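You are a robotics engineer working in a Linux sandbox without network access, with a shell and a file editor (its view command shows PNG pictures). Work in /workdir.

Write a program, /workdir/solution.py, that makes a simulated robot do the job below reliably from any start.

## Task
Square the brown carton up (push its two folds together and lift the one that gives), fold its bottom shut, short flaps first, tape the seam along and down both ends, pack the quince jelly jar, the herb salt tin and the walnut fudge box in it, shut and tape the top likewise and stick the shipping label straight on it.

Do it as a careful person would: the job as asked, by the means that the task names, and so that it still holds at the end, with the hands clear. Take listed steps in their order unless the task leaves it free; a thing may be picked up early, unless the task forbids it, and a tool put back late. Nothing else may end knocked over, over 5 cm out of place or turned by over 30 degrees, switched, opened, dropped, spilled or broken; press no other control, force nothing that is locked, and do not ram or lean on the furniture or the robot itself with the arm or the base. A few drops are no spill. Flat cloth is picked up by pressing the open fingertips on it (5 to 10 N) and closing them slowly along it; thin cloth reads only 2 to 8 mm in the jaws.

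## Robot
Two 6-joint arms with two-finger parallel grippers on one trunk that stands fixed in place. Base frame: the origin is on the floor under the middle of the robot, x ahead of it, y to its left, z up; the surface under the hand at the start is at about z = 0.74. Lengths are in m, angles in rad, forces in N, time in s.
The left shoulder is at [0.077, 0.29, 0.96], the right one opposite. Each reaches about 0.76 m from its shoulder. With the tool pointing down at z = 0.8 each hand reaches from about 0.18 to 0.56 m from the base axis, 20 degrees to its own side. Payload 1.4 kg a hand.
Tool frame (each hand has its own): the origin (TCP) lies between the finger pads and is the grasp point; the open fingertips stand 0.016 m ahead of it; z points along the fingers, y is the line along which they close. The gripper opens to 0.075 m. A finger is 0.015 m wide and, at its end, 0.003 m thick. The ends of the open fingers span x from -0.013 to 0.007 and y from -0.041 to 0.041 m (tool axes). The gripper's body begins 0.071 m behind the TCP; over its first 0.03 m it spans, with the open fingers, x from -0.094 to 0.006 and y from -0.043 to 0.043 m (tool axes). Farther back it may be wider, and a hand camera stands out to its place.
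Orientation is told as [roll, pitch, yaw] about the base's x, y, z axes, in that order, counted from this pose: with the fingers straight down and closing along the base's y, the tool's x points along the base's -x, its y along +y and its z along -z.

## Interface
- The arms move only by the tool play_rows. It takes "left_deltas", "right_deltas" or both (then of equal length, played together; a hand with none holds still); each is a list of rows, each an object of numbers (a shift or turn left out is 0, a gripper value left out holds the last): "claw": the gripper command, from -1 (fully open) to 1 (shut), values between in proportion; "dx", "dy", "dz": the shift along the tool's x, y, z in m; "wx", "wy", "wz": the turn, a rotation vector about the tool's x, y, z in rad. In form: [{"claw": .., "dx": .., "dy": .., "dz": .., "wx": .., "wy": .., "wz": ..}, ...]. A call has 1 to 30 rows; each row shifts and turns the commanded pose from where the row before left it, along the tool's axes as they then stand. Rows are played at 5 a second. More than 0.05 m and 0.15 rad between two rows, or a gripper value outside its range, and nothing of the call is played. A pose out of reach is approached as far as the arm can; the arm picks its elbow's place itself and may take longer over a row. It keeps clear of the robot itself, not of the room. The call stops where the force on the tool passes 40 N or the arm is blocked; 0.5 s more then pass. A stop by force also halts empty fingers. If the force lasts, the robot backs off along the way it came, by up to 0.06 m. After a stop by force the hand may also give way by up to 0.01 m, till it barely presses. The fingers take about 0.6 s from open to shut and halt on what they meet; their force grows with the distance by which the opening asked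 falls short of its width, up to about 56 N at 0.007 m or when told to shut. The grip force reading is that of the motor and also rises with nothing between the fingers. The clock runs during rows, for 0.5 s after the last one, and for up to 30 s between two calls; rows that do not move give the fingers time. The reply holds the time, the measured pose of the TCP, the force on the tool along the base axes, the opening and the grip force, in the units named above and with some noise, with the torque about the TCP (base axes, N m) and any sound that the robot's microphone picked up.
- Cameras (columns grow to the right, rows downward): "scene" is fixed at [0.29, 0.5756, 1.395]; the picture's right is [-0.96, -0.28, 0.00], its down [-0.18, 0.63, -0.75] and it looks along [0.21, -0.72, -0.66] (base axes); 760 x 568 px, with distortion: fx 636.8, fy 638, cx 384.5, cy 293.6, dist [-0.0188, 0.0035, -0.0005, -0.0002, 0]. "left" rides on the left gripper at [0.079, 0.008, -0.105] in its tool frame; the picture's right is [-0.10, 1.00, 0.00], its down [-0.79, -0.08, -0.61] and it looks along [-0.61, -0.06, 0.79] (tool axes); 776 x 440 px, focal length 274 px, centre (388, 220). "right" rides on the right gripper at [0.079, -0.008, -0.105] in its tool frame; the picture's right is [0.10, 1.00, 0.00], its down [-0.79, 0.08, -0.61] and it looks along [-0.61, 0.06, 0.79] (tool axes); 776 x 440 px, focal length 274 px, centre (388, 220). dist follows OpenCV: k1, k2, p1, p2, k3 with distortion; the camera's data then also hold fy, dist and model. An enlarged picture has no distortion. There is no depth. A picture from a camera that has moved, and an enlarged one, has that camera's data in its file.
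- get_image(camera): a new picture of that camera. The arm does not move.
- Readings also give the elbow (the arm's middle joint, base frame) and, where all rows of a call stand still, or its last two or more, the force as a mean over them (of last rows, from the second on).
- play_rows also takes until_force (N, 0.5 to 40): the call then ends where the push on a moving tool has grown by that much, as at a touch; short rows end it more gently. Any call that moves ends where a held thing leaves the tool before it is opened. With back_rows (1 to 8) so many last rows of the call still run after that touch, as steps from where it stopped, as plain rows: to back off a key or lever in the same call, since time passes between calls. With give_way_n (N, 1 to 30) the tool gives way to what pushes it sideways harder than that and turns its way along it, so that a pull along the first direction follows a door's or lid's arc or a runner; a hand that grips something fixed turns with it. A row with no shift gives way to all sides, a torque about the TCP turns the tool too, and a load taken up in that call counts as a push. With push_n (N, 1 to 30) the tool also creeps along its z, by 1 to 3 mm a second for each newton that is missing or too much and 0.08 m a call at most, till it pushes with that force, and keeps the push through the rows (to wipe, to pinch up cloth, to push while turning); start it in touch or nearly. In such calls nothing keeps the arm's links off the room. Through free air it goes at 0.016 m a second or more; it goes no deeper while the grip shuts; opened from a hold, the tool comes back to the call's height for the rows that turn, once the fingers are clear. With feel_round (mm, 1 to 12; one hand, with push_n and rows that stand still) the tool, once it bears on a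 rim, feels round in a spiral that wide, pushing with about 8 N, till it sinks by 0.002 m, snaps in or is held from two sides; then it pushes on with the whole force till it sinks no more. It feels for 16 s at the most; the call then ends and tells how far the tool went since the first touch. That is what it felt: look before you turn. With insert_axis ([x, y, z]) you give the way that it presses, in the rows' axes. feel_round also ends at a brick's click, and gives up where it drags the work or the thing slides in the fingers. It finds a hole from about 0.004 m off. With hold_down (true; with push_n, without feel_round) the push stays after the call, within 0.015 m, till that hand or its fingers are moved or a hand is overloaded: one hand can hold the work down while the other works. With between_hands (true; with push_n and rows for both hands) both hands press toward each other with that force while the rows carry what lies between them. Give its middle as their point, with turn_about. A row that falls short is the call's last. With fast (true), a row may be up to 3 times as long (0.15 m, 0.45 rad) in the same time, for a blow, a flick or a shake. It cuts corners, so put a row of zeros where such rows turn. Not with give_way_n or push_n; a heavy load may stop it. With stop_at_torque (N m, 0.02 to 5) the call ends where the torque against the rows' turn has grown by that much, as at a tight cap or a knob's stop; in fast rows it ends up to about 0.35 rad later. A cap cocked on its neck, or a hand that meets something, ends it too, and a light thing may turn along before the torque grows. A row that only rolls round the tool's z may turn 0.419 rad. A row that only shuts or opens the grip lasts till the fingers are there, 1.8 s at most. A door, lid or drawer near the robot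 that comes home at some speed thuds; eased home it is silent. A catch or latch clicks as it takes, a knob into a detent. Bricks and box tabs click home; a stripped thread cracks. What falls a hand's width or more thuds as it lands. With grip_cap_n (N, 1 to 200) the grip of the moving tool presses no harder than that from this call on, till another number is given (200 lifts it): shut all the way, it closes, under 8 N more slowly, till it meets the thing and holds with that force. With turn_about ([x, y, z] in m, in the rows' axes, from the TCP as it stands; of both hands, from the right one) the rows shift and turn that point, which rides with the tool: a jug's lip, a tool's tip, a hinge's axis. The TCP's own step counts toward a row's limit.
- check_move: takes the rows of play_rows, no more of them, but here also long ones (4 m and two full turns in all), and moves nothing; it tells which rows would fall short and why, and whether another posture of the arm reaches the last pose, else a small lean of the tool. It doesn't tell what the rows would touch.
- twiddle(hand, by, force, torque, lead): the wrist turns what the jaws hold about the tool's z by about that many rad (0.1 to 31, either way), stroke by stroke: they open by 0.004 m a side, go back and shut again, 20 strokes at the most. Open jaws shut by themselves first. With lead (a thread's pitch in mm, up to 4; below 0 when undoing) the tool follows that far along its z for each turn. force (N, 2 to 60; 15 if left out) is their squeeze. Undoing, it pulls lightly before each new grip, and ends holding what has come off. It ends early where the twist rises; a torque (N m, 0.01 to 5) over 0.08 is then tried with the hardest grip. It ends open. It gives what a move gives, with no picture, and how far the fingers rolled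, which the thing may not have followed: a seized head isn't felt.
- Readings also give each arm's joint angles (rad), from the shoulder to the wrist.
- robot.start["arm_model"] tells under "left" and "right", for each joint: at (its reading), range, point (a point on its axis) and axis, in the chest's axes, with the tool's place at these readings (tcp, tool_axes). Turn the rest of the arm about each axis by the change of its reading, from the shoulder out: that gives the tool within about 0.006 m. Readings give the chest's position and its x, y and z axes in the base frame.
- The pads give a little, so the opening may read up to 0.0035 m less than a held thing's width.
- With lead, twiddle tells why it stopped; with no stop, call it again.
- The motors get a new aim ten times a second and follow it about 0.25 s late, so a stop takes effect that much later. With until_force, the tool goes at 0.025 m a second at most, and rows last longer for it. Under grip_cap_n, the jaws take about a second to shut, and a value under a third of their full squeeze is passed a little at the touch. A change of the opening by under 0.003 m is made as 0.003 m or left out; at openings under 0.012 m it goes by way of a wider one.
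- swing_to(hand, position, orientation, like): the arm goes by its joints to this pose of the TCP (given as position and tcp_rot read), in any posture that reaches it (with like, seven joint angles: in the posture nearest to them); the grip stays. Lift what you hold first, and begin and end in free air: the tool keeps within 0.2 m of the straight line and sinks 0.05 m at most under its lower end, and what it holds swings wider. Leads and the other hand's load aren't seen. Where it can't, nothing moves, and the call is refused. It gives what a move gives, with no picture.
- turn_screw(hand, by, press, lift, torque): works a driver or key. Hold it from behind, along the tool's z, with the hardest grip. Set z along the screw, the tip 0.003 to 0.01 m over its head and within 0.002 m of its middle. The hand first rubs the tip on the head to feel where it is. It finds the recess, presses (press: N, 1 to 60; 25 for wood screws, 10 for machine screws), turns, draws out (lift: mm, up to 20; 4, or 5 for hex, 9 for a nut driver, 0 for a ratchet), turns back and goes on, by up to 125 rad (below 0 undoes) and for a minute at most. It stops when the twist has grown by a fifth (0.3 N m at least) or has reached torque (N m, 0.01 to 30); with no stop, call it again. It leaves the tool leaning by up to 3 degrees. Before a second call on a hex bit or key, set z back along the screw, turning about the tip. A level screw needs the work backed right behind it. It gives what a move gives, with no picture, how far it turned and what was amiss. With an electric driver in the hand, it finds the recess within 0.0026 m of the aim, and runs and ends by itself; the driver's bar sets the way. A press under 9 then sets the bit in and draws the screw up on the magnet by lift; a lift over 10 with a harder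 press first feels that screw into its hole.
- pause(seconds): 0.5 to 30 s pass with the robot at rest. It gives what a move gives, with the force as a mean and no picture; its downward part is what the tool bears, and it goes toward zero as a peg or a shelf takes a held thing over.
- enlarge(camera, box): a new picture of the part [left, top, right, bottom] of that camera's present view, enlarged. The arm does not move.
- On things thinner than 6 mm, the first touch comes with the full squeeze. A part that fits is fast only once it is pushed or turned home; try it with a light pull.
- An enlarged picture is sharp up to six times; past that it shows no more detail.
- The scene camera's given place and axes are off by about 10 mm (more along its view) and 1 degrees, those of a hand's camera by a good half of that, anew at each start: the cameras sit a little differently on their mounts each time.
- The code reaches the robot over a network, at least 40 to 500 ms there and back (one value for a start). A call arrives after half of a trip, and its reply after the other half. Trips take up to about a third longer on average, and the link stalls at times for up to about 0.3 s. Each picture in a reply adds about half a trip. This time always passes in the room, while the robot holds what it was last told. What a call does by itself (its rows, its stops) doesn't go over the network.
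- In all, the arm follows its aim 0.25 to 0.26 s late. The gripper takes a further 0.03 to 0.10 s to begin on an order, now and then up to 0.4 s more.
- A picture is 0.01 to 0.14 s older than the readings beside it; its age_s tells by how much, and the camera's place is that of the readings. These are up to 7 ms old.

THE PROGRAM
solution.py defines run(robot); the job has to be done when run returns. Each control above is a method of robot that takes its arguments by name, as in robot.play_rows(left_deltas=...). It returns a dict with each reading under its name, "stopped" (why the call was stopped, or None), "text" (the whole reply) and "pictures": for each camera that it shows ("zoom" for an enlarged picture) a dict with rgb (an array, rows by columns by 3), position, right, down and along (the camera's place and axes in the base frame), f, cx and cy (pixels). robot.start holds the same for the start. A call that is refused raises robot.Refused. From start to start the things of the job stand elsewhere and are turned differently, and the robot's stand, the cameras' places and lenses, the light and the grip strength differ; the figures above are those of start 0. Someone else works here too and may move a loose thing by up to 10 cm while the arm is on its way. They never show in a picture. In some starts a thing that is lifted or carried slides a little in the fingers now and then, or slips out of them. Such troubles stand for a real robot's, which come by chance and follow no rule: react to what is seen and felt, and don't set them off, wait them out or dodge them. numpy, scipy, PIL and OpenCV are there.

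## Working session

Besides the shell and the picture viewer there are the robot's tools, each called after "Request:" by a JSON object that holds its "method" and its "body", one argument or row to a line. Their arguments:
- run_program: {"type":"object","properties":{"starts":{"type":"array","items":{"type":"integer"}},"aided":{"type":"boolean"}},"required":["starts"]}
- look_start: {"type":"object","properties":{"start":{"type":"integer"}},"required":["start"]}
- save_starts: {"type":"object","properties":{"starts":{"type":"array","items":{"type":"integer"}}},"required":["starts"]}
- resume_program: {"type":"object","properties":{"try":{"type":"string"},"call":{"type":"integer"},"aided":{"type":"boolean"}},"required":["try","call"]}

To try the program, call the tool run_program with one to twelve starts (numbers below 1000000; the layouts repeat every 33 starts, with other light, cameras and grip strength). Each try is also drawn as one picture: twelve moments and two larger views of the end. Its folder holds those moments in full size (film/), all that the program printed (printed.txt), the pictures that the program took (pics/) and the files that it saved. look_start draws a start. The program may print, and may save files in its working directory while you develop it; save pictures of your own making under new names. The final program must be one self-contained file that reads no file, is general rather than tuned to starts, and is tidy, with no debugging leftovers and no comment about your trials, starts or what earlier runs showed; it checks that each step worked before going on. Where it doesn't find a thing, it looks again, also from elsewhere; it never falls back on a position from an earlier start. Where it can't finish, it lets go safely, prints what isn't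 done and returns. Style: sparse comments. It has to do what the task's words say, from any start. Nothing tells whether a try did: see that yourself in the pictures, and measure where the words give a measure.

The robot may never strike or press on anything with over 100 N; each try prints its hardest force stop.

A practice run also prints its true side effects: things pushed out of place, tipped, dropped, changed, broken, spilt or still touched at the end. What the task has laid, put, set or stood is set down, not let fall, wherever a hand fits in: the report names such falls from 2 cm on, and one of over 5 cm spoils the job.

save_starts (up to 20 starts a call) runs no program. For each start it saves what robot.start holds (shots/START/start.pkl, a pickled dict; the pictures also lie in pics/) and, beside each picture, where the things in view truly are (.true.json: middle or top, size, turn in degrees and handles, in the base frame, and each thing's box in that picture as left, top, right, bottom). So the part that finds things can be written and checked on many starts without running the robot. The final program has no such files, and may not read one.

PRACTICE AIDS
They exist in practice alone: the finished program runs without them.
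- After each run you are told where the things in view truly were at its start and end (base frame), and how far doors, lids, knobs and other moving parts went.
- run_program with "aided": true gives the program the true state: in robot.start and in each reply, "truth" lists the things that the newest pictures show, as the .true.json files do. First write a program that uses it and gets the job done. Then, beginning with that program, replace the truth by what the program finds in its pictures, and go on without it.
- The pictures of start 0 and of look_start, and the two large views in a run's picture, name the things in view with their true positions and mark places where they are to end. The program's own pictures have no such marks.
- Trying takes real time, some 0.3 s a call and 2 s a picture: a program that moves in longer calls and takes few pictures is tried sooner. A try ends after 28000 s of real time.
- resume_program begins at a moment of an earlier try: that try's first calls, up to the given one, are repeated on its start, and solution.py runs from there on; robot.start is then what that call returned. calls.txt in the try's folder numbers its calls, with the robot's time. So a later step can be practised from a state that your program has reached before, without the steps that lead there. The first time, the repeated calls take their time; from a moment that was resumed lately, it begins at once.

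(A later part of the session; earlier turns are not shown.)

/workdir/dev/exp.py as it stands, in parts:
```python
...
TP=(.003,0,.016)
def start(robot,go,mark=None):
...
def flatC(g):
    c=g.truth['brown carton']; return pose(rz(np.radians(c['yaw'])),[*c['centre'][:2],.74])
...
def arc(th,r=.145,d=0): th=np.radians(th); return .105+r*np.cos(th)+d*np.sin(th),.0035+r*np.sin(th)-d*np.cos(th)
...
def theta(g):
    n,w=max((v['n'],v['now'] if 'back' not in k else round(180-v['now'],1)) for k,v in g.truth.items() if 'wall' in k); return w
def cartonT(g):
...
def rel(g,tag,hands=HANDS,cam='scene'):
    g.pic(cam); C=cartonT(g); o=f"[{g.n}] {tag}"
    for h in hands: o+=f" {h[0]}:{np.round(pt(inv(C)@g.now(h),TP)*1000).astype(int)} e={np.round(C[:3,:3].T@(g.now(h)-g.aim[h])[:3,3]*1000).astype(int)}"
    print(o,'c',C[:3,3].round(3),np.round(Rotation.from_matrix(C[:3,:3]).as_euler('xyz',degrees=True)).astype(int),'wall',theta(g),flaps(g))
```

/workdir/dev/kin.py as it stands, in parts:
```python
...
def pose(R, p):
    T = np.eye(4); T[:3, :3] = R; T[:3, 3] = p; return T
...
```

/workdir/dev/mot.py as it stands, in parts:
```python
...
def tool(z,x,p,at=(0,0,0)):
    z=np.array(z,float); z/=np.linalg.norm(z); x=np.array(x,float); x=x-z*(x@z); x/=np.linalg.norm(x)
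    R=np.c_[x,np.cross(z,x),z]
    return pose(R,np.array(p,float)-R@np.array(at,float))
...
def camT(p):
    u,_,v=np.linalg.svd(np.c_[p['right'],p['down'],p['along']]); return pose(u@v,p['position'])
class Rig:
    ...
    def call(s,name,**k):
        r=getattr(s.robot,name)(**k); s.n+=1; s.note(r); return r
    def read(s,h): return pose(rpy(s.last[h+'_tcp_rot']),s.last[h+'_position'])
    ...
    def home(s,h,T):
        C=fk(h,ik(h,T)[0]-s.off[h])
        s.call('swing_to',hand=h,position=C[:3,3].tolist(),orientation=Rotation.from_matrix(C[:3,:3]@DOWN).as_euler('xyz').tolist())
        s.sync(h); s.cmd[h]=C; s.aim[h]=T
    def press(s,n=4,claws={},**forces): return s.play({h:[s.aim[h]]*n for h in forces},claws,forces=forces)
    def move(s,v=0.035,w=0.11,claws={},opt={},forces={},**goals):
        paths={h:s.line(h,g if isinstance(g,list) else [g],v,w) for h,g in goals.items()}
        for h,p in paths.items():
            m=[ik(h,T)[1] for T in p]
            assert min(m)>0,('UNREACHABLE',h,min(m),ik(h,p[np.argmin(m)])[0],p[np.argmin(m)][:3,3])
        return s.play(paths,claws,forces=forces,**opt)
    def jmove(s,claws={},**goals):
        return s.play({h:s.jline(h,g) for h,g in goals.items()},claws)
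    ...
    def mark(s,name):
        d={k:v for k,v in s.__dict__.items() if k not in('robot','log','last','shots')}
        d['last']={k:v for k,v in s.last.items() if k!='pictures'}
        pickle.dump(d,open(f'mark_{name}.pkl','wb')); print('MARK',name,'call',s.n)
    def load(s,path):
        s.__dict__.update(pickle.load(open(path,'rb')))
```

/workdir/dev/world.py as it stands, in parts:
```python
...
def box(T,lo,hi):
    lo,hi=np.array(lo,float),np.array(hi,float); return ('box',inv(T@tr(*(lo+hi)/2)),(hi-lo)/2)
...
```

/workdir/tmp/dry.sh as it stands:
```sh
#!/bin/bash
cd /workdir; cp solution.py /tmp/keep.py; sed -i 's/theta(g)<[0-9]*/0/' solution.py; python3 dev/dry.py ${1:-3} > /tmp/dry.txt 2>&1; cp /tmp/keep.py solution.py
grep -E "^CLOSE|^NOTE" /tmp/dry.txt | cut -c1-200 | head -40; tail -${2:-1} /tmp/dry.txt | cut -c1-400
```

Request:
{"method": "resume_program", "body": {
  "try": "026_start3",
  "call": 24,
  "aided": true
}}

```text
start 3: the program ran to its end; ended at 64 s after 28 calls; force stops 0; side effects: none; picture: runs/028_start3/film.png
truly, at the start (base frame, m): brown carton middle [0.445, -0.167, 0.742], turned -90.0 degrees; quince jelly jar middle [0.446, 0.01, 0.777], turned -90.0 degrees; brown carton inside top [0.398, -0.167, 0.816], turned -90.0 degrees; herb salt tin middle [0.446, 0.11, 0.77], turned -90.0 degrees; walnut fudge box middle [0.317, 0.093, 0.758], turned 64.0 degrees; shipping label middle [0.559, 0.05, 0.815], turned -90.0 degrees; brown carton left bottom flap middle [0.359, -0.135, 0.748], turned to 0.0 degrees (shut 90.0, open 0.0); brown carton front bottom flap middle [0.355, -0.167, 0.742], turned to 0.0 degrees (shut 90.0, open 0.0); brown carton left wall middle [0.445, -0.135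, 0.748], turned to 2.0 degrees (shut 90.0, open 0.0); brown carton back bottom flap middle [0.355, -0.312, 0.751], turned to 0.0 degrees (shut 90.0, open 0.0); brown carton right bottom flap middle [0.359, -0.345, 0.744], turned to -0.0 degrees (shut 90.0, open 0.0); brown carton back wall middle [0.445, -0.312, 0.751], turned to 178.0 degrees (shut 90.0, open 0.0); brown carton left top flap middle [0.532, -0.135, 0.748], turned to 0.0 degrees (shut 90.0, open 0.0); brown carton front top flap middle [0.536, -0.167, 0.742], turned to 0.0 degrees (shut 90.0, open 0.0); brown carton right wall middle [0.445, -0.345, 0.744], turned to 2.0 degrees (shut 90.0, open 0.0); label stand middle [0.589, 0.05, 0.777], turned -90.0 degrees
truly, at the end (base frame, m): brown carton middle [0.446, -0.119, 0.742], turned -92.0 degrees; quince jelly jar middle [0.446, 0.013, 0.777], turned -90.0 degrees; brown carton inside top [0.399, -0.118, 0.816], turned -92.0 degrees; herb salt tin middle [0.446, 0.11, 0.77], turned -90.0 degrees; walnut fudge box middle [0.317, 0.093, 0.758], turned 64.0 degrees; shipping label middle [0.559, 0.05, 0.815], turned -90.0 degrees; brown carton front bottom flap middle [0.356, -0.116, 0.742], turned to 0.1 degrees (shut 90.0, open 0.0); brown carton left bottom flap middle [0.361, -0.084, 0.749], turned to 0.1 degrees (shut 90.0, open 0.0); brown carton left wall middle [0.447, -0.086, 0.749], turned to 2.9 degrees (shut 90.0, open 0.0); brown carton back bottom flap middle [0.352, -0.261, 0.753], turned to 0.0 degrees (shut 90.0, open 0.0); brown carton back wall middle [0.442, -0.264, 0.753], turned to 177.1 degrees (shut 90.0, open 0.0); brown carton right wall middle [0.441, -0.297, 0.745], turned to 2.9 degrees (shut 90.0, open 0.0); brown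 carton front top flap middle [0.536, -0.121, 0.742], turned to 0.0 degrees (shut 90.0, open 0.0); brown carton right bottom flap middle [0.355, -0.294, 0.746], turned to 0.4 degrees (shut 90.0, open 0.0); brown carton left top flap middle [0.533, -0.089, 0.749], turned to 0.0 degrees (shut 90.0, open 0.0); brown carton right top flap middle [0.527, -0.299, 0.745], turned to -0.0 degrees (shut 90.0, open 0.0)
truly, parts that move: brown carton left bottom flap turns from 90 (shut) to 0 (open) degrees: 0 at the start, 0 to 0.1 on the way, 0.1 at the end; brown carton front bottom flap turns from 90 (shut) to 0 (open) degrees: 0 at the start, -0.1 to 0.1 on the way, 0.1 at the end; brown carton left wall turns from 90 (shut) to 0 (open) degrees: 2 at the start, 2 to 10.8 on the way, 2.9 at the end; brown carton back bottom flap turns from 90 (shut) to 0 (open) degrees: 0 at the start, 0 to 0 on the way, 0 at the end; brown carton right bottom flap turns from 90 (shut) to 0 (open) degrees: -0 at the start, -0 to 0.8 on the way, 0.4 at the end; brown carton back wall turns from 90 (shut) to 0 (open) degrees: 178 at the start, 169.2 to 178 on the way, 177.1 at the end; brown carton left top flap turns from 90 (shut) to 0 (open) degrees: 0 at the start, 0 to 0 on the way, 0 at the end; brown carton front top flap turns from 90 (shut) to 0 (open) degrees: 0 at the start, 0 to 0 on the way, 0 at the end
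[30] folds l:[-109  -42    3] e=[0 0 2] r:[251 -22   4] e=[ 0 -2 -4] c [ 0.447 -0.167  0.74 ] [  0   0 -90] wall 7.7 
MARK folds call 30
[32] S 3 l:[-107  -43    3] e=[2 0 2] r:[250 -23   4] e=[-2 -3 -3] c [ 0.447 -0.166  0.74 ] [  0   0 -90] wall 7.8 
[34] S 6 l:[-102  -42    6] e=[7 0 5] r:[249 -23   4] e=[-3 -3 -3] c [ 0.448 -0.166  0.74 ] [  0   0 -90] wall 7.8 
[36] S 9 l:[-89 -41   8] e=[10  2  7] r:[257 -23   5] e=[-4 -3 -3] c [ 0.448 -0.157  0.74 ] [  0   0 -90] wall 7.8 
[38] S 12 l:[ 22 -44  24] e=[80 -2 23] r:[248 -25   4] e=[-48  -9   3] c [ 0.447 -0.121  0.742] [  0  -1 -91] wall 6.7 
[40] arc 20 l:[ 37 -41  33] e=[81  0 32] r:[252 -26  36] e=[-50 -14  -2] c [ 0.446 -0.119  0.74 ] [  0   0 -92] wall 5.4 
[42] arc 30 l:[ 35 -45  25] e=[70 -3 24] r:[254 -21  59] e=[-48 -10  -2] c [ 0.446 -0.119  0.74 ] [  0   0 -92] wall 5.4 
[44] arc 40 l:[ 37 -47  23] e=[62 -5 22] r:[254 -20  77] e=[-44  -9  -5] c [ 0.446 -0.119  0.741] [  0   0 -92] wall 4.8 
[46] arc 55 l:[ 38 -47  23] e=[49 -6 21] r:[250 -19 103] e=[-36  -7  -5] c [ 0.446 -0.119  0.741] [  0   0 -92] wall 4.8 
[48] arc 70 l:[ 40 -47  22] e=[37 -6 20] r:[242 -16 122] e=[-26  -4  -5] c [ 0.446 -0.119  0.74 ] [  0   0 -92] wall 4.4 
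[50] arc 85 l:[ 44 -46  20] e=[26 -5 19] r:[228 -16 130] e=[-18  -4  -5] c [ 0.446 -0.119  0.74 ] [  0   0 -92] wall 4.3 
[52] arc 100 l:[ 48 -43  16] e=[16 -3 14] r:[209 -17 128] e=[-13  -4  -7] c [ 0.446 -0.119  0.74 ] [  0   0 -92] wall 2.9
```

```bash
cd /workdir
cat > solution.py <<'E'
import sys; sys.path.insert(0,'/workdir/dev')
from exp import *
def run(robot): start(robot,go)
def go(g):
    C=flatC(g); ex=C[:3,0]; ey=C[:3,1]
    def P(y,z): return C@tool([.3,.62,-1],[-1,0,0],[.022,y,z],(.003,0,.016))
    def R(t,out=0,up=0,y=-.072):
        a=np.radians(np.interp(t,[2,5,18,50,100],[22,23,40,40,22])); x,z=arc(t,np.interp(t,[15,50],[.145,.132])-.0035*(y<-.05),d=.0035)
        return C@tool([-np.sin(a),0,-np.cos(a)],[0,-1,0],[x+out,y,z+up],(.003,-.0375,.011))
    g.at['right']=np.array([.003,-.0375,.011])
    g.home('left',pose(DOWN,[.33,.1,.95])); g.home('right',pose(DOWN,[.33,-.25,.95]))
    g.jmove(left=P(-.14,.08),right=R(2,.01,.1),claws={'left':1,'right':-1})
    g.move(left=P(-.138,.012),right=R(2,.01,.015))
    g.move(left=P(-.136,.007),right=R(2,.006),v=.005); rel(g,'before')
    g.move(left=P(-.117,.007),v=.005); rel(g,'in')
    g.move(left=P(-.117,.004),v=.005,forces={'left':-8*ez+2*ey}); rel(g,'pin'); g.pic('left'); C=cartonT(g)
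    g.move(right=R(2),v=.005,forces={'right':-2*ex-.4*ey}); rel(g,'touch')
    for a,b in ((2,12),(12,25),(25,40),(40,55)):
        g.move(right=[R(t) for t in np.linspace(a,b,12)[1:]],v=.02,w=.1); rel(g,f'arc {b}')
        if theta(g)<4: return
    g.mark('p55')
    for top,low in ((55,20),(80,35),(115,60)):
        if top>55: g.move(right=[R(t) for t in np.linspace(b,top,12)[1:]],v=.02,w=.1,forces={'right':-3*ex-.6*ey}); rel(g,f'arc {top}')
        g.move(right=[R(t,.004) for t in np.linspace(top,low,6)[1:]],v=.02,forces={'right':0*ez}); rel(g,f'lowered {low}'); b=low
    g.mark('end')
    g.call('pause',seconds=3); rel(g,'later')
E
bash tmp/dry.sh
```

```text
dry ok 39.300000000000004
```

Request:
{"method": "run_program", "body": {
  "starts": [3],
  "aided": true
}}

```text
start 3: the program ran to its end; ended at 43 s after 33 calls; force stops 0; side effects: parcel right bottom is still touched; parcel front bottom is still touched; picture: runs/029_start3/film.png
truly, at the start (base frame, m): brown carton middle [0.445, -0.167, 0.742], turned -90.0 degrees; quince jelly jar middle [0.446, 0.01, 0.777], turned -90.0 degrees; brown carton inside top [0.398, -0.167, 0.816], turned -90.0 degrees; herb salt tin middle [0.446, 0.11, 0.77], turned -90.0 degrees; walnut fudge box middle [0.317, 0.093, 0.758], turned 64.0 degrees; shipping label middle [0.559, 0.05, 0.815], turned -90.0 degrees; brown carton left bottom flap middle [0.359, -0.135, 0.748], turned to 0.0 degrees (shut 90.0, open 0.0); brown carton front bottom flap middle [0.355, -0.167, 0.742], turned to 0.0 degrees (shut 90.0, open 0.0); brown carton left wall middle [0.445, -0.135, 0.748], turned to 2.0 degrees (shut 90.0, open 0.0); brown carton back bottom flap middle [0.355, -0.312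, 0.751], turned to 0.0 degrees (shut 90.0, open 0.0); brown carton right bottom flap middle [0.359, -0.345, 0.744], turned to -0.0 degrees (shut 90.0, open 0.0); brown carton back wall middle [0.445, -0.312, 0.751], turned to 178.0 degrees (shut 90.0, open 0.0); brown carton left top flap middle [0.532, -0.135, 0.748], turned to 0.0 degrees (shut 90.0, open 0.0); brown carton front top flap middle [0.536, -0.167, 0.742], turned to 0.0 degrees (shut 90.0, open 0.0); brown carton right wall middle [0.445, -0.345, 0.744], turned to 2.0 degrees (shut 90.0, open 0.0); label stand middle [0.589, 0.05, 0.777], turned -90.0 degrees
truly, at the end (base frame, m): brown carton middle [0.452, -0.164, 0.742], turned -89.0 degrees; quince jelly jar middle [0.446, 0.01, 0.777], turned -90.0 degrees; brown carton inside top [0.405, -0.165, 0.816], turned -89.0 degrees; herb salt tin middle [0.446, 0.11, 0.77], turned -90.0 degrees; walnut fudge box middle [0.317, 0.093, 0.758], turned 64.0 degrees; shipping label middle [0.559, 0.05, 0.815], turned -90.0 degrees; brown carton front bottom flap middle [0.362, -0.166, 0.742], turned to -0.0 degrees (shut 90.0, open 0.0); brown carton back bottom flap middle [0.363, -0.242, 0.868], turned to 0.0 degrees (shut 90.0, open 0.0); brown carton right bottom flap middle [0.368, -0.31, 0.805], turned to 1.4 degrees (shut 90.0, open 0.0); brown carton left bottom flap middle [0.365, -0.097, 0.806], turned to 0.0 degrees (shut 90.0, open 0.0); brown carton back wall middle [0.453, -0.241, 0.868], turned to 122.0 degrees (shut 90.0, open 0.0); brown carton right wall middle [0.454, -0.309, 0.804], turned to 58.0 degrees (shut 90.0, open 0.0); brown carton left wall middle [0.451, -0.096, 0.806], turned to 58.0 degrees (shut 90.0, open 0.0); brown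 carton right top flap middle [0.54, -0.308, 0.804], turned to -0.0 degrees (shut 90.0, open 0.0); brown carton back top flap middle [0.543, -0.24, 0.868], turned to 0.0 degrees (shut 90.0, open 0.0); brown carton front top flap middle [0.542, -0.163, 0.742], turned to 0.0 degrees (shut 90.0, open 0.0)
truly, parts that move: brown carton left bottom flap turns from 90 (shut) to 0 (open) degrees: 0 at the start, 0 to 0 on the way, 0 at the end; brown carton front bottom flap turns from 90 (shut) to 0 (open) degrees: 0 at the start, -1.1 to 0.4 on the way, -0 at the end; brown carton left wall turns from 90 (shut) to 0 (open) degrees: 2 at the start, 2 to 116 on the way, 58 at the end; brown carton back bottom flap turns from 90 (shut) to 0 (open) degrees: 0 at the start, 0 to 0 on the way, 0 at the end; brown carton right bottom flap turns from 90 (shut) to 0 (open) degrees: -0 at the start, -0 to 2.9 on the way, 1.4 at the end; brown carton back wall turns from 90 (shut) to 0 (open) degrees: 178 at the start, 64 to 178 on the way, 122 at the end; brown carton left top flap turns from 90 (shut) to 0 (open) degrees: 0 at the start, 0 to 0 on the way, 0 at the end; brown carton front top flap turns from 90 (shut) to 0 (open) degrees: 0 at the start, 0 to 0 on the way, 0 at the end
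[6] before l:[  21 -137    7] e=[-1 -1  0] r:[215 -74  14] e=[ 0 -1  0] c [ 0.445 -0.167  0.74 ] [  0   0 -90] wall 2.0 
[8] in l:[  22 -123    7] e=[ 0 -2  0] r:[216 -75  14] e=[ 0 -1  0] c [ 0.449 -0.168  0.74 ] [  0   0 -91] wall 2.0 
[10] pin l:[  21 -124    4] e=[-1 -3  0] r:[216 -75  14] e=[ 0 -1  0] c [ 0.449 -0.168  0.74 ] [  0   0 -90] wall 2.0 
[13] touch l:[  21 -124    4] e=[-1 -3  0] r:[209 -74  14] e=[-1 -2  0] c [ 0.449 -0.168  0.74 ] [  0   0 -91] wall 2.0 
[15] arc 12 l:[  21 -124    4] e=[-1 -1  0] r:[211 -74  42] e=[ 1  1 -2] c [ 0.45  -0.167  0.74 ] [  0   0 -90] wall 10.7 
[17] arc 25 l:[  21 -124    2] e=[-1 -1  0] r:[207 -74  68] e=[ 6  3 -9] c [ 0.451 -0.166  0.741] [  0   0 -90] wall 19.1 
[19] arc 40 l:[  21 -124    3] e=[-1  0  0] r:[191 -74  98] e=[12  3 -8] c [ 0.451 -0.165  0.74 ] [  0   0 -89] wall 33.1 
[21] arc 55 l:[  21 -124    4] e=[-1  0  0] r:[156 -77 122] e=[ 4 -1 -4] c [ 0.451 -0.165  0.741] [  0   0 -89] wall 51.0 
MARK p55 call 21
[23] lowered 20 l:[  22 -124    3] e=[-1  0  0] r:[210 -78  68] e=[-1  0  0] c [ 0.451 -0.165  0.741] [  0   0 -89] wall 19.4 
[25] arc 80 l:[  22 -124    3] e=[-1  0  0] r:[ 94 -80 144] e=[-4 -4  1] c [ 0.452 -0.164  0.74 ] [  0   0 -89] wall 80.6 rb=3
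[27] lowered 35 l:[  22 -124    3] e=[-1  0  0] r:[192 -78  98] e=[1 1 1] c [ 0.452 -0.164  0.74 ] [  0   0 -89] wall 34.1 
[29] arc 115 l:[  21 -124    4] e=[-1  0  0] r:[ 15 -80 134] e=[-4 -5  2] c [ 0.452 -0.164  0.74 ] [  0   0 -89] wall 116.0 rb=2
[31] lowered 60 l:[  21 -124    3] e=[-1  0  0] r:[145 -79 131] e=[ 0 -1 -1] c [ 0.452 -0.164  0.74 ] [  0   0 -89] wall 58.0 
MARK end call 31
[33] later l:[  21 -124    4] e=[-1  0  0] r:[145 -79 131] e=[ 0 -1  0] c [ 0.452 -0.164  0.74 ] [  0   0 -89] wall 58.0
```

```bash
cd /workdir
cat > solution.py <<'E'
import sys; sys.path.insert(0,'/workdir/dev')
from exp import *
def run(robot): start(robot,go,'/workdir/runs/029_start3/mark_end.pkl')
def go(g):
    C=cartonT(g); ex=C[:3,0]; ey=C[:3,1]
    def R(t,out=0,up=0,y=-.072):
        a=np.radians(np.interp(t,[2,5,18,50,100],[22,23,40,40,22])); x,z=arc(t,np.interp(t,[15,50],[.145,.132])-.0035*(y<-.05),d=.0035)
        return C@tool([-np.sin(a),0,-np.cos(a)],[0,-1,0],[x+out,y,z+up],(.003,-.0375,.011))
    def to(a,b,tag=''):
        g.move(right=[R(t) for t in np.linspace(a,b,12)[1:]],v=.02,w=.1); rel(g,f'{tag} to {b}',('right',))
    to(60,45); to(45,30); to(30,15)
    to(15,92); g.call('pause',seconds=10); to(92,75); to(75,55); to(55,30)
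    to(30,135); g.call('pause',seconds=1); to(135,110); to(110,90); to(90,70); to(70,45)
E
bash tmp/dry.sh
```

```text
dry ok 35.39999999999999
```

Request:
{"method": "resume_program", "body": {
  "try": "029_start3",
  "call": 31,
  "aided": true
}}

```text
start 3: the program ran to its end; ended at 80 s after 26 calls; force stops 0; side effects: parcel back bottom is still touched; parcel front bottom is still touched; picture: runs/030_start3/film.png
truly, at the start (base frame, m): brown carton middle [0.445, -0.167, 0.742], turned -90.0 degrees; quince jelly jar middle [0.446, 0.01, 0.777], turned -90.0 degrees; brown carton inside top [0.398, -0.167, 0.816], turned -90.0 degrees; herb salt tin middle [0.446, 0.11, 0.77], turned -90.0 degrees; walnut fudge box middle [0.317, 0.093, 0.758], turned 64.0 degrees; shipping label middle [0.559, 0.05, 0.815], turned -90.0 degrees; brown carton left bottom flap middle [0.359, -0.135, 0.748], turned to 0.0 degrees (shut 90.0, open 0.0); brown carton front bottom flap middle [0.355, -0.167, 0.742], turned to 0.0 degrees (shut 90.0, open 0.0); brown carton left wall middle [0.445, -0.135, 0.748], turned to 2.0 degrees (shut 90.0, open 0.0); brown carton back bottom flap middle [0.355, -0.312, 0.751], turned to 0.0 degrees (shut 90.0, open 0.0); brown carton right bottom flap middle [0.359, -0.345, 0.744], turned to -0.0 degrees (shut 90.0, open 0.0); brown carton back wall middle [0.445, -0.312, 0.751], turned to 178.0 degrees (shut 90.0, open 0.0); brown carton left top flap middle [0.532, -0.135, 0.748], turned to 0.0 degrees (shut 90.0, open 0.0); brown carton front top flap middle [0.536, -0.167, 0.742], turned to 0.0 degrees (shut 90.0, open 0.0); brown carton right wall middle [0.445, -0.345, 0.744], turned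 to 2.0 degrees (shut 90.0, open 0.0); label stand middle [0.589, 0.05, 0.777], turned -90.0 degrees
truly, at the end (base frame, m): brown carton middle [0.452, -0.164, 0.742], turned -89.0 degrees; quince jelly jar middle [0.446, 0.036, 0.777], turned -91.0 degrees; brown carton inside top [0.405, -0.165, 0.816], turned -89.0 degrees; herb salt tin middle [0.446, 0.11, 0.77], turned -90.0 degrees; walnut fudge box middle [0.317, 0.093, 0.758], turned 64.0 degrees; shipping label middle [0.559, 0.05, 0.815], turned -90.0 degrees; brown carton front bottom flap middle [0.362, -0.166, 0.742], turned to 0.2 degrees (shut 90.0, open 0.0); brown carton right bottom flap middle [0.368, -0.294, 0.812], turned to 1.5 degrees (shut 90.0, open 0.0); brown carton right wall middle [0.454, -0.294, 0.812], turned to 71.7 degrees (shut 90.0, open 0.0); brown carton left bottom flap middle [0.365, -0.082, 0.813], turned to 0.0 degrees (shut 90.0, open 0.0); brown carton back bottom flap middle [0.362, -0.211, 0.882], turned to 1.4 degrees (shut 90.0, open 0.0); brown carton back wall middle [0.452, -0.21, 0.883], turned to 108.3 degrees (shut 90.0, open 0.0); brown carton right top flap middle [0.54, -0.293, 0.812], turned to -0.0 degrees (shut 90.0, open 0.0); brown carton left wall middle [0.451, -0.08, 0.813], turned to 71.7 degrees (shut 90.0, open 0.0); brown carton back top flap middle [0.542, -0.209, 0.884], turned to 0.0 degrees (shut 90.0, open 0.0); brown carton front top flap middle [0.542, -0.163, 0.742], turned to 0.0 degrees (shut 90.0, open 0.0)
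truly, parts that move: brown carton left bottom flap turns from 90 (shut) to 0 (open) degrees: 0 at the start, 0 to 0 on the way, 0 at the end; brown carton front bottom flap turns from 90 (shut) to 0 (open) degrees: 0 at the start, -1.1 to 0.4 on the way, 0.2 at the end; brown carton left wall turns from 90 (shut) to 0 (open) degrees: 2 at the start, 2 to 131.8 on the way, 71.7 at the end; brown carton back bottom flap turns from 90 (shut) to 0 (open) degrees: 0 at the start, 0 to 1.4 on the way, 1.4 at the end; brown carton right bottom flap turns from 90 (shut) to 0 (open) degrees: -0 at the start, -0 to 2.9 on the way, 1.5 at the end; brown carton back wall turns from 90 (shut) to 0 (open) degrees: 178 at the start, 48.2 to 178 on the way, 108.3 at the end; brown carton left top flap turns from 90 (shut) to 0 (open) degrees: 0 at the start, 0 to 0 on the way, 0 at the end; brown carton front top flap turns from 90 (shut) to 0 (open) degrees: 0 at the start, 0 to 0 on the way, 0 at the end
[33]  to 45 r:[168 -73 113] e=[1 0 0] c [ 0.452 -0.164  0.74 ] [  0   0 -89] wall 57.1 
[35]  to 30 r:[193 -70  92] e=[0 1 3] c [ 0.452 -0.164  0.74 ] [  0   0 -89] wall 48.7 
[37]  to 15 r:[208 -75  57] e=[-1 -3  1] c [ 0.452 -0.164  0.74 ] [  0   0 -89] wall 29.7 
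[39]  to 92 r:[ 74 -73 141] e=[ 5  0 -3] c [ 0.452 -0.164  0.74 ] [  0   0 -89] wall 89.7 
[42]  to 75 r:[109 -73 141] e=[1 0 0] c [ 0.452 -0.164  0.74 ] [  0   0 -89] wall 75.1 
[44]  to 55 r:[150 -72 127] e=[1 0 1] c [ 0.452 -0.164  0.74 ] [  0   0 -89] wall 57.0 
[46]  to 30 r:[193 -72  92] e=[0 0 3] c [ 0.452 -0.164  0.74 ] [  0   0 -89] wall 49.1 
[48]  to 135 r:[-12 -75 109] e=[ 8 -3  2] c [ 0.452 -0.164  0.74 ] [  0   0 -89] wall 131.7 rb=2
[51]  to 110 r:[ 29 -74 133] e=[ 2 -1 -1] c [ 0.452 -0.164  0.74 ] [  0   0 -89] wall 110.6 rb=2
[53]  to 90 r:[ 74 -73 144] e=[ 1 -1  1] c [ 0.452 -0.164  0.74 ] [  0   0 -89] wall 90.6 rb=2
[55]  to 70 r:[119 -73 138] e=[ 0 -1  0] c [ 0.452 -0.164  0.74 ] [  0   0 -89] wall 80.5 
[57]  to 45 r:[167 -70 119] e=[0 1 6] c [ 0.452 -0.164  0.74 ] [  0   0 -89] wall 71.7
```

```bash
cd /workdir
cat >> dev/exp.py <<'E'

def deg(a): return np.radians(a)
def tube(C,th=90,fl={}):
    """Panels of the carton as solids; fl: flap angles by key like 'rb'."""
    t=deg(th); u=np.array([np.cos(t),0,np.sin(t)]); X=np.array([1.,0,0]); Y=np.array([0,1.,0]); A=np.array([-.105,0,.0035]); B=-A*[1,1,-1]; S={}
    for k,o,d,L,h in (('f',A,X,.21,.053),('r',B,u,.145,.049),('b',B+.145*u,-X,.21,.053),('l',A+.145*u,-u,.145,.049)):
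        W=C@pose(np.c_[d,Y,np.cross(d,Y)],o); S[k+'w']=box(W,[0,-h,-.0035],[L,h,0])
        for e,s in (('b',-1),('t',1)):
            F=W@pose(rx(s*deg(fl.get(k+e,0))),[0,s*h,0]); S[k+e]=box(F,[.0035,min(0,s*.0735),-.0035],[L-.0035,max(0,s*.0735),0])
    return S
E
cat > solution.py <<'E'
import sys; sys.path.insert(0,'/workdir/dev')
from exp import *
def run(robot): start(robot,go,'/workdir/runs/029_start3/mark_end.pkl')
def go(g):
    C=cartonT(g); ex=C[:3,0]; ey=C[:3,1]
    def R(t,out=0,up=0,y=-.072):
        a=np.radians(np.interp(t,[2,5,18,50,100],[22,23,40,40,22])); x,z=arc(t,np.interp(t,[15,50],[.145,.132])-.0035*(y<-.05),d=.0035)
        return C@tool([-np.sin(a),0,-np.cos(a)],[0,-1,0],[x+out,y,z+up],(.003,-.0375,.011))
    def to(a,b,tag=''):
        g.move(right=[R(t) for t in np.linspace(a,b,12)[1:]],v=.02,w=.1); rel(g,f'{tag} to {b}',('right',))
    to(60,80)
    sh=tr(*(ex*.07)); g.move(left=sh@g.aim['left'],right=sh@g.aim['right'],v=.015,forces={'left':-5*ez+ey+2*ex}); rel(g,'shifted'); g.press(left=-8*ez+2*ey); C=cartonT(g)
    to(80,143); to(143,82); g.move(right=R(82,.01,.05))
    g.press(left=0*ez); g.move(left=tr(*(-ey*.03+ez*.03))@g.aim['left']); rel(g,'free'); C=cartonT(g)
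    g.mark('square')
    g.solids=tube(C)
    def H(z): return C@tool([.8,.3,-1],[-1,-.3,0],[-.02,0,z],TP)
    def F(f,out=0):
        a=deg(np.interp(f,[0,90,140],[45,10,0])); f=deg(f); p=np.array([.105,-.049,.05])+.055*np.array([-np.sin(f),-np.cos(f),0])+(.006+out)*np.array([np.cos(f),-np.sin(f),0])
        return C@tool([-np.sin(a),np.cos(a),-.55],[.7,-.3,-.3],p,TP)
    g.move(left=tr(-.02,0,.14)@g.aim['left'],right=tr(0,-.06,0)@g.aim['right']); g.jmove(left=H(.19),right=tr(0,0,.08)@F(0,.04),claws={'right':1}); g.move(left=H(.155),right=F(0,.02))
    g.move(left=H(.151),v=.005,forces={'left':-8*ez}); rel(g,'held'); g.at['right']=np.array(TP); b=0
    for top,low in ((15,0),(45,0),(90,20),(135,60)):
        g.move(right=[F(f) for f in np.linspace(b,top,8)],v=.015); rel(g,f'flap {top}')
        g.move(right=[F(f,.005) for f in np.linspace(top,low,8)],v=.015); rel(g,f'back {low}'); b=low
    g.mark('flap')
    g.move(right=tr(-.03,-.1,.03)@g.aim['right']); 
    G=np.array([.464,-.54,.77])
    for d in ([.3,-.2,-1],[.3,-.9,-.7],[.9,-.3,-.6],[.5,.3,-1]):
        d=np.array(d)/np.linalg.norm(d); X=inv(g.read('right'))@camT(g.pic('right')) if d[1]<-.15 and d[2]<-.9 else X
        T=tool(d,np.cross([0,0,-1],d),G-d*.2)@inv(X)
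        print('NOTE',ik('right',T))
        if ik('right',T)[1]>.05: g.jmove(right=T,claws={'right':-1}); g.pic('right')
E
bash tmp/dry.sh
```

```text
AssertionError: ('UNREACHABLE', 'left', np.float64(-0.17472292813636825), array([ 1.2761,  1.5502,  0.2402,  0.9142,  2.0007, -0.4631]), array([ 0.3206, -0.2579,  0.7578]))
```

```bash
cd /workdir; python3 - <<'E'
s=open('solution.py').read()
s=s.replace("g.move(left=sh@g.aim['left'],right=sh@g.aim['right'],v=.015,","g.move(left=C@tool([.8,.62,-1],[-1,0,0],pt(inv(C)@sh@g.aim['left'],TP),TP),right=sh@g.aim['right'],v=.015,")
s=s.replace("g.press(left=-8*ez+2*ey); C=cartonT(g)","g.press(left=-8*ez+2*ey); C=sh@C if os.environ.get('DRY') else cartonT(g)").replace("rel(g,'free'); C=cartonT(g)","rel(g,'free'); C=C if os.environ.get('DRY') else cartonT(g)")
open('solution.py','w').write(s)
E
bash tmp/dry.sh
```

```text
AssertionError: ('UNREACHABLE', 'right', np.float64(-0.017948414736183915), array([-0.4571,  0.6463,  1.1834,  1.5539,  1.1326, -0.5288]), array([ 0.3857, -0.404 ,  0.9481]))
```

```bash
cd /workdir; sed -i 's/g.move(right=R(82,.01,.05))/g.move(right=R(82,.015,.02))/; s/right=tr(0,-.06,0)@g.aim\[.right.\]/right=tr(-.05,-.04,0)@g.aim["right"]/' solution.py; bash tmp/dry.sh 3 3
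```

```text
    assert m>0,(h,qb,m)
           ^^^
AssertionError: ('left', array([ 0.8862,  1.1958,  0.2402,  1.0216,  1.3726, -0.3265]), np.float64(-0.20637514488219266))
```

```bash
cd /workdir; sed -i 's/\[.8,.3,-1\],\[-1,-.3,0\]/[1.3,.7,-1],[-1,-.5,0]/' solution.py; bash tmp/dry.sh 3 3
```

```text
CLOSE 47 {'l-bw': -2}
CLOSE 48 {'l-bw': -2}
CLOSE 50 {'l-bw': -2, 'r-rb': -2, 'r-bb': 6}
CLOSE 52 {'l-bw': -2, 'r-rb': -2}
CLOSE 54 {'l-bw': -2, 'r-rb': -1, 'r-bb': -1}
CLOSE 56 {'l-bw': -2, 'r-rb': -2, 'r-bb': 3}
CLOSE 58 {'l-bw': -2, 'r-slab': 4, 'r-rb': -1, 'r-bb': -2}
    assert min(m)>0,('UNREACHABLE',h,min(m),ik(h,p[np.argmin(m)])[0],p[np.argmin(m)][:3,3])
           ^^^^^^^^
AssertionError: ('UNREACHABLE', 'right', np.float64(-0.00961309324024473), array([-0.1273,  0.4697,  3.0636, -1.3996,  1.1245, -1.0744]), array([ 0.356 , -0.3008,  0.7998]))
```

```bash
cd /workdir; sed -i 's/np.cos(a),-.55\]/np.cos(a),-.68]/; s/\[.105,-.049,.05\]/[.105,-.049,.028]/; s/(135,60)/(130,60)/' solution.py; bash tmp/dry.sh 3 3
```

```text
CLOSE 47 {'l-bw': -2}
CLOSE 48 {'l-bw': -2}
CLOSE 50 {'l-bw': -2, 'r-rb': -2, 'r-bb': 1}
CLOSE 52 {'l-bw': -2, 'r-rb': -2, 'r-bb': 2}
CLOSE 54 {'l-bw': -2, 'r-rb': -1, 'r-bb': 1}
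CLOSE 56 {'l-bw': -2, 'r-rb': -2, 'r-bb': 2}
CLOSE 58 {'l-bw': -2, 'r-rb': -2, 'r-bb': -1}
CLOSE 60 {'l-bw': -2, 'r-rb': -2, 'r-bb': -1}
CLOSE 62 {'l-bw': -2, 'r-rb': -1, 'r-bw': 2, 'r-bb': -2, 'arms': 3}
CLOSE 64 {'l-bw': -2, 'r-rb': -1, 'r-bw': 3, 'r-bb': -1, 'arms': 4}
CLOSE 66 {'l-bw': -2, 'r-rb': -1, 'r-bb': -1}
NOTE (array([-0.4886,  0.6273,  2.5685, -1.0567,  1.6547, -2.9888]), np.float64(-0.9298320852045165))
NOTE (array([-0.0889,  1.3788,  2.0561, -1.9216,  2.7304, -3.095 ]), np.float64(-1.0359868899950149))
NOTE (array([-0.7025,  1.526 ,  2.2557, -2.3129,  1.1919, -3.0044]), np.float64(-0.9454387336315984))
NOTE (array([-0.9863,  0.9537,  1.7047,  0.3745,  0.3866,  1.7873]), np.float64(0.27165748973251636))
CLOSE 68 {'l-bw': -2}
NOTE (array([-0.9863,  0.9537,  1.7047,  0.3745,  0.3866,  1.7873]), np.float64(0.27165748973251636))
CLOSE 68 {'l-bw': -2}
dry ok 51.7
```

```bash
cd /workdir; sed -i 's/\[.7,-.3,-.3\],p,TP/[np.cos(a),np.sin(a),.15],p,TP/; s/np.cross(\[0,0,-1\],d)/np.cross([0,0,1],d)/; s/for d in (\[.3,-.2,-1\].*/for d in ([.3,-.2,-1],[.4,-.8,-.8],[.9,-.3,-.6],[.9,.1,-1]):/' solution.py; bash tmp/dry.sh 3 3
```

```text
    assert m>0,(h,qb,m)
           ^^^
AssertionError: ('right', array([-0.8316,  0.2104,  2.5082,  0.5152,  0.5997,  2.9056]), np.float64(-0.8465646706127754))
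```

```bash
cd /workdir; sed -i 's/\[np.cos(a),np.sin(a),.15\],p,TP/[-np.cos(a),-np.sin(a),-.1],p,TP/' solution.py; bash tmp/dry.sh 3 3
```

```text
CLOSE 47 {'l-bw': -2}
CLOSE 48 {'l-bw': -2}
CLOSE 50 {'l-bw': -2, 'r-rb': -2}
CLOSE 52 {'l-bw': -2, 'r-rb': -1}
CLOSE 54 {'l-bw': -2, 'r-rb': -2}
CLOSE 56 {'l-bw': -2, 'r-rb': -2}
CLOSE 58 {'l-bw': -2, 'r-rb': -2}
CLOSE 60 {'l-bw': -2, 'r-slab': 4, 'r-rb': -2}
CLOSE 62 {'l-bw': -2, 'r-rw': 0, 'r-rb': -2}
CLOSE 64 {'l-bw': -2, 'r-slab': 4, 'r-rw': -1, 'r-rb': -2}
CLOSE 66 {'l-bw': -2, 'r-rb': -2}
NOTE (array([-0.5497,  1.4084,  0.2402,  1.8054,  1.559 ,  0.1358]), np.float64(-0.33095980849143225))
NOTE (array([-0.4966,  0.7173,  1.498 ,  0.7763,  1.6749,  0.702 ]), np.float64(0.759711884946507))
CLOSE 68 {'l-bw': -2}
NOTE (array([-0.584 ,  0.5698,  1.8062,  0.4284,  1.4822, -0.1479]), np.float64(1.1076326951093136))
CLOSE 70 {'l-bw': -2}
NOTE (array([-0.5618,  0.8318,  1.2796,  0.9698,  1.5227, -0.5717]), np.float64(0.5662281113931502))
CLOSE 72 {'l-bw': -2}
NOTE (array([-0.5618,  0.8318,  1.2796,  0.9698,  1.5227, -0.5717]), np.float64(0.5662281113931502))
CLOSE 72 {'l-bw': -2}
dry ok 49.6
```

```bash
cd /workdir; python3 - <<'E'
s=open('solution.py').read()
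s=s.replace("g.move(right=tr(-.03,-.1,.03)@g.aim['right']); ","g.move(right=[F(f,.01) for f in (40,20,0)]+[tr(0,-.04,.1)@F(0,.02)]); g.solids={'gun':box(tr(.464,-.54,.74),[-.155,-.065,0],[.155,.065,.058])}")
s=s.replace("G-d*.2)","G-d*.26)").replace("[.3,-.2,-1],[.4","[.6,-.3,-1],[.4").replace("d[1]<-.15 and d[2]<-.9","d[2]<-.82")
open('solution.py','w').write(s)
E
bash tmp/dry.sh 3 1 | tail -8
```

```text
CLOSE 62 {'l-bw': -2, 'r-rw': 0, 'r-rb': -2}
CLOSE 64 {'l-bw': -2, 'r-slab': 4, 'r-rw': -1, 'r-rb': -2}
CLOSE 66 {'l-bw': -2, 'r-rb': -2}
NOTE (array([-0.5469,  0.7963,  1.1414,  1.2715,  1.5764,  0.0163]), np.float64(0.26448220418473456))
NOTE (array([-0.4326,  0.531 ,  1.6358,  0.8317,  1.6843,  0.7658]), np.float64(0.7042540532403452))
NOTE (array([-0.6215,  0.3482,  1.9987,  0.4609,  1.4698, -0.1834]), np.float64(1.0553250522860471))
NOTE (array([-0.6202,  0.6555,  1.4023,  1.0263,  1.5192, -0.63  ]), np.float64(0.5097215757935085))
dry ok 52.900000000000006
```

Request:
{"method": "resume_program", "body": {
  "try": "029_start3",
  "call": 31,
  "aided": true
}}

```text
start 3: the program ran to its end; ended at 100 s after 44 calls; force stops 0; side effects: none; picture: runs/031_start3/film.png
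truly, at the start (base frame, m): brown carton middle [0.445, -0.167, 0.742], turned -90.0 degrees; quince jelly jar middle [0.446, 0.01, 0.777], turned -90.0 degrees; brown carton inside top [0.398, -0.167, 0.816], turned -90.0 degrees; herb salt tin middle [0.446, 0.11, 0.77], turned -90.0 degrees; walnut fudge box middle [0.317, 0.093, 0.758], turned 64.0 degrees; shipping label middle [0.559, 0.05, 0.815], turned -90.0 degrees; brown carton left bottom flap middle [0.359, -0.135, 0.748], turned to 0.0 degrees (shut 90.0, open 0.0); brown carton front bottom flap middle [0.355, -0.167, 0.742], turned to 0.0 degrees (shut 90.0, open 0.0); brown carton left wall middle [0.445, -0.135, 0.748], turned to 2.0 degrees (shut 90.0, open 0.0); brown carton back bottom flap middle [0.355, -0.312, 0.751], turned to 0.0 degrees (shut 90.0, open 0.0); brown carton right bottom flap middle [0.359, -0.345, 0.744], turned to -0.0 degrees (shut 90.0, open 0.0); brown carton back wall middle [0.445, -0.312, 0.751], turned to 178.0 degrees (shut 90.0, open 0.0); brown carton left top flap middle [0.532, -0.135, 0.748], turned to 0.0 degrees (shut 90.0, open 0.0); brown carton front top flap middle [0.536, -0.167, 0.742], turned to 0.0 degrees (shut 90.0, open 0.0); brown carton right wall middle [0.445, -0.345, 0.744], turned to 2.0 degrees (shut 90.0, open 0.0); label stand middle [0.589, 0.05, 0.777], turned -90.0 degrees
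truly, at the end (base frame, m): brown carton middle [0.53, -0.122, 0.742], turned -83.0 degrees; walnut fudge box middle [0.317, 0.093, 0.758], turned 64.0 degrees; shipping label middle [0.559, 0.05, 0.815], turned -90.0 degrees; brown carton left bottom flap middle [0.437, -0.072, 0.801], turned to -0.5 degrees (shut 90.0, open 0.0); brown carton left wall middle [0.523, -0.062, 0.8], turned to 49.8 degrees (shut 90.0, open 0.0); brown carton front bottom flap middle [0.44, -0.132, 0.743], turned to 1.2 degrees (shut 90.0, open 0.0); red tape gun middle [0.464, -0.54, 0.769], turned 0.0 degrees; brown carton left top flap middle [0.608, -0.052, 0.8], turned to 0.0 degrees (shut 90.0, open 0.0); brown carton back bottom flap middle [0.451, -0.225, 0.857], turned to -0.3 degrees (shut 90.0, open 0.0); brown carton back wall middle [0.541, -0.215, 0.856], turned to 130.2 degrees (shut 90.0, open 0.0); label stand middle [0.589, 0.05, 0.777], turned -90.0 degrees; brown carton front top flap middle [0.619, -0.111, 0.742], turned to 0.2 degrees (shut 90.0, open 0.0); brown carton back top flap middle [0.63, -0.204, 0.856], turned to 0.0 degrees (shut 90.0, open 0.0); brown carton right bottom flap middle [0.462, -0.283, 0.798], turned to 1.3 degrees (shut 90.0, open 0.0); brown carton right wall middle [0.548, -0.274, 0.798], turned to 49.8 degrees (shut 90.0, open 0.0); brown carton right top flap middle [0.633, -0.264, 0.798], turned to -0.0 degrees (shut 90.0, open 0.0)
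truly, parts that move: brown carton left bottom flap turns from 90 (shut) to 0 (open) degrees: 0 at the start, -1.1 to 0 on the way, -0.5 at the end; brown carton front bottom flap turns from 90 (shut) to 0 (open) degrees: 0 at the start, -0.1 to 4.5 on the way, 1.2 at the end; brown carton left wall turns from 90 (shut) to 0 (open) degrees: 2 at the start, 2 to 49.8 on the way, 49.8 at the end; brown carton back bottom flap turns from 90 (shut) to 0 (open) degrees: 0 at the start, -1.3 to 10.6 on the way, -0.3 at the end; brown carton right bottom flap turns from 90 (shut) to 0 (open) degrees: -0 at the start, -0 to 3.4 on the way, 1.3 at the end; brown carton back wall turns from 90 (shut) to 0 (open) degrees: 178 at the start, 70.4 to 178 on the way, 130.2 at the end; brown carton left top flap turns from 90 (shut) to 0 (open) degrees: 0 at the start, 0 to 0 on the way, 0 at the end; brown carton front top flap turns from 90 (shut) to 0 (open) degrees: 0 at the start, 0 to 0.2 on the way, 0.2 at the end
[33]  to 80 r:[ 99 -74 140] e=[ 3 -2 -3] c [ 0.452 -0.164  0.74 ] [  0   0 -89] wall 78.3 
[35] shifted l:[  40 -134    2] e=[-12   7  -2] r:[127 -93 143] e=[-1  0 -1] c [ 0.467 -0.197  0.74 ] [  0   0 -86] wall 67.1 
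[38]  to 143 r:[ 40 -93 119] e=[-8 -7 23] c [ 0.489 -0.128  0.744] [  4   0 -94] wall 109.6 bb=11 fb=4
[40]  to 82 r:[172 -79 144] e=[1 0 0] c [ 0.491 -0.128  0.74 ] [  0   0 -94] wall 57.8 
[44] free l:[ 144 -184   27] e=[-1 -2 -6] r:[186 -77 164] e=[ 0 -1  0] c [ 0.491 -0.128  0.74 ] [  0   0 -94] wall 57.8 
MARK square call 44
[49] held l:[-35 -29  97] e=[-17 -25 -52] r:[ 136 -109   25] e=[ 0 -5 -2] c [ 0.493 -0.124  0.74 ] [  0   0 -95] wall 51.5 rb=3
[51] flap 15 l:[-36 -42  90] e=[-25 -25 -59] r:[ 106 -129   21] e=[  0 -10  -6] c [ 0.507 -0.119  0.74 ] [  0   0 -94] wall 50.9 rb=3
[53] back 0 l:[-45 -49  87] e=[-28 -25 -62] r:[ 114 -132   29] e=[2 5 2] c [ 0.515 -0.122  0.74 ] [  0   0 -89] wall 50.8 
[55] flap 45 l:[-44 -50  87] e=[-28 -25 -62] r:[  69 -129   25] e=[ 0 -7 -3] c [ 0.516 -0.122  0.74 ] [  0   0 -90] wall 50.9 
[57] back 0 l:[-46 -51  87] e=[-29 -25 -62] r:[ 112 -136   29] e=[2 5 1] c [ 0.517 -0.123  0.74 ] [  0   0 -88] wall 50.9 
[59] flap 90 l:[-47 -52  86] e=[-29 -25 -63] r:[ 47 -83  32] e=[0 4 4] c [ 0.518 -0.123  0.74 ] [  0   0 -88] wall 50.7 
[61] back 20 l:[-47 -52  85] e=[-29 -25 -64] r:[  91 -136   31] e=[3 6 3] c [ 0.518 -0.123  0.74 ] [  0   0 -88] wall 50.7 
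[63] flap 130 l:[-52 -60  85] e=[-31 -23 -64] r:[ 56 -66  31] e=[0 2 2] c [ 0.53  -0.122  0.74 ] [  0   0 -83] wall 49.8 
[65] back 60 l:[-52 -60  85] e=[-31 -24 -65] r:[  49 -143   22] e=[ 2 -7 -6] c [ 0.53  -0.122  0.74 ] [  0   0 -83] wall 49.8 
MARK flap call 65
NOTE (array([-0.5465,  0.7911,  1.1553,  1.2557,  1.5735,  0.013 ]), np.float64(0.2802579079202585))
NOTE (array([-0.4315,  0.5305,  1.6426,  0.8183,  1.6871,  0.7624]), np.float64(0.7177007099926924))
NOTE (array([-0.621 ,  0.3491,  2.0046,  0.4476,  1.4658, -0.1859]), np.float64(1.0493746499372612))
NOTE (array([-0.6206,  0.6536,  1.4111,  1.0156,  1.5127, -0.6339]), np.float64(0.5203971104926304))
```

```bash
cd /workdir; ls runs/031_start3/pics | tail -12; cat tmp/mont.py; python3 - <<'E'
import pickle,cv2,numpy as np
log,sh=pickle.load(open('/workdir/runs/031_start3/log.pkl','rb'))
R=[p for p in sh if p['cam']=='right'][-4:]
im=np.vstack([np.hstack([p['rgb'] for p in R[:2]]),np.hstack([p['rgb'] for p in R[2:]])])
cv2.imwrite('/workdir/tmp/a.png',im[...,::-1])
for p in R: print(p['truth'].get('red tape gun'))
E
```

```text
074_scene.json
074_scene.png
076_right.json
076_right.png
079_right.json
079_right.png
081_right.json
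081_right.png
084_right.json
084_right.png
086_right.json
086_right.png
import sys,cv2,numpy as np
def mont(files,cols,out,scale=1.0):
    ims=[cv2.imread(f) if isinstance(f,str) else f for f in files]
    ims=[cv2.resize(i,None,fx=scale,fy=scale,interpolation=cv2.INTER_AREA if scale<1 else cv2.INTER_CUBIC) for i in ims]
    h=max(i.shape[0] for i in ims); w=max(i.shape[1] for i in ims)
    rows=(len(ims)+cols-1)//cols
    M=np.zeros((rows*h,cols*w,3),np.uint8)
    for k,i in enumerate(ims):
        M[k//cols*h:k//cols*h+i.shape[0],k%cols*w:k%cols*w+i.shape[1]]=i
        if isinstance(files[k],str): cv2.putText(M,'/'.join(files[k].split('/')[-3:])[-30:],(k%cols*w+3,k//cols*h+12),0,0.4,(0,255,255),1)
    cv2.imwrite(out,M)
if __name__=='__main__':
    mont(sys.argv[4:],int(sys.argv[2]),sys.argv[1],float(sys.argv[3]))
{'name': 'red tape gun', 'centre': [0.464, -0.54, 0.769], 'size': [0.307, 0.125, 0.058], 'yaw': 0.0, 'tilt': 0, 'foot_top_z': [0.74, 0.798], 'handles': [[0.371, -0.557, 0.769]], 'n': 69}
{'name': 'red tape gun', 'centre': [0.464, -0.54, 0.769], 'size': [0.307, 0.125, 0.058], 'yaw': 0.0, 'tilt': 0, 'foot_top_z': [0.74, 0.798], 'handles': [[0.371, -0.557, 0.769]], 'n': 71}
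{'name': 'red tape gun', 'centre': [0.464, -0.54, 0.769], 'size': [0.307, 0.125, 0.058], 'yaw': 0.0, 'tilt': 0, 'foot_top_z': [0.74, 0.798], 'handles': [[0.371, -0.557, 0.769]], 'n': 73}
{'name': 'red tape gun', 'centre': [0.464, -0.54, 0.769], 'size': [0.307, 0.125, 0.058], 'yaw': 0.0, 'tilt': 0, 'foot_top_z': [0.74, 0.798], 'handles': [[0.371, -0.557, 0.769]], 'n': 75}
```

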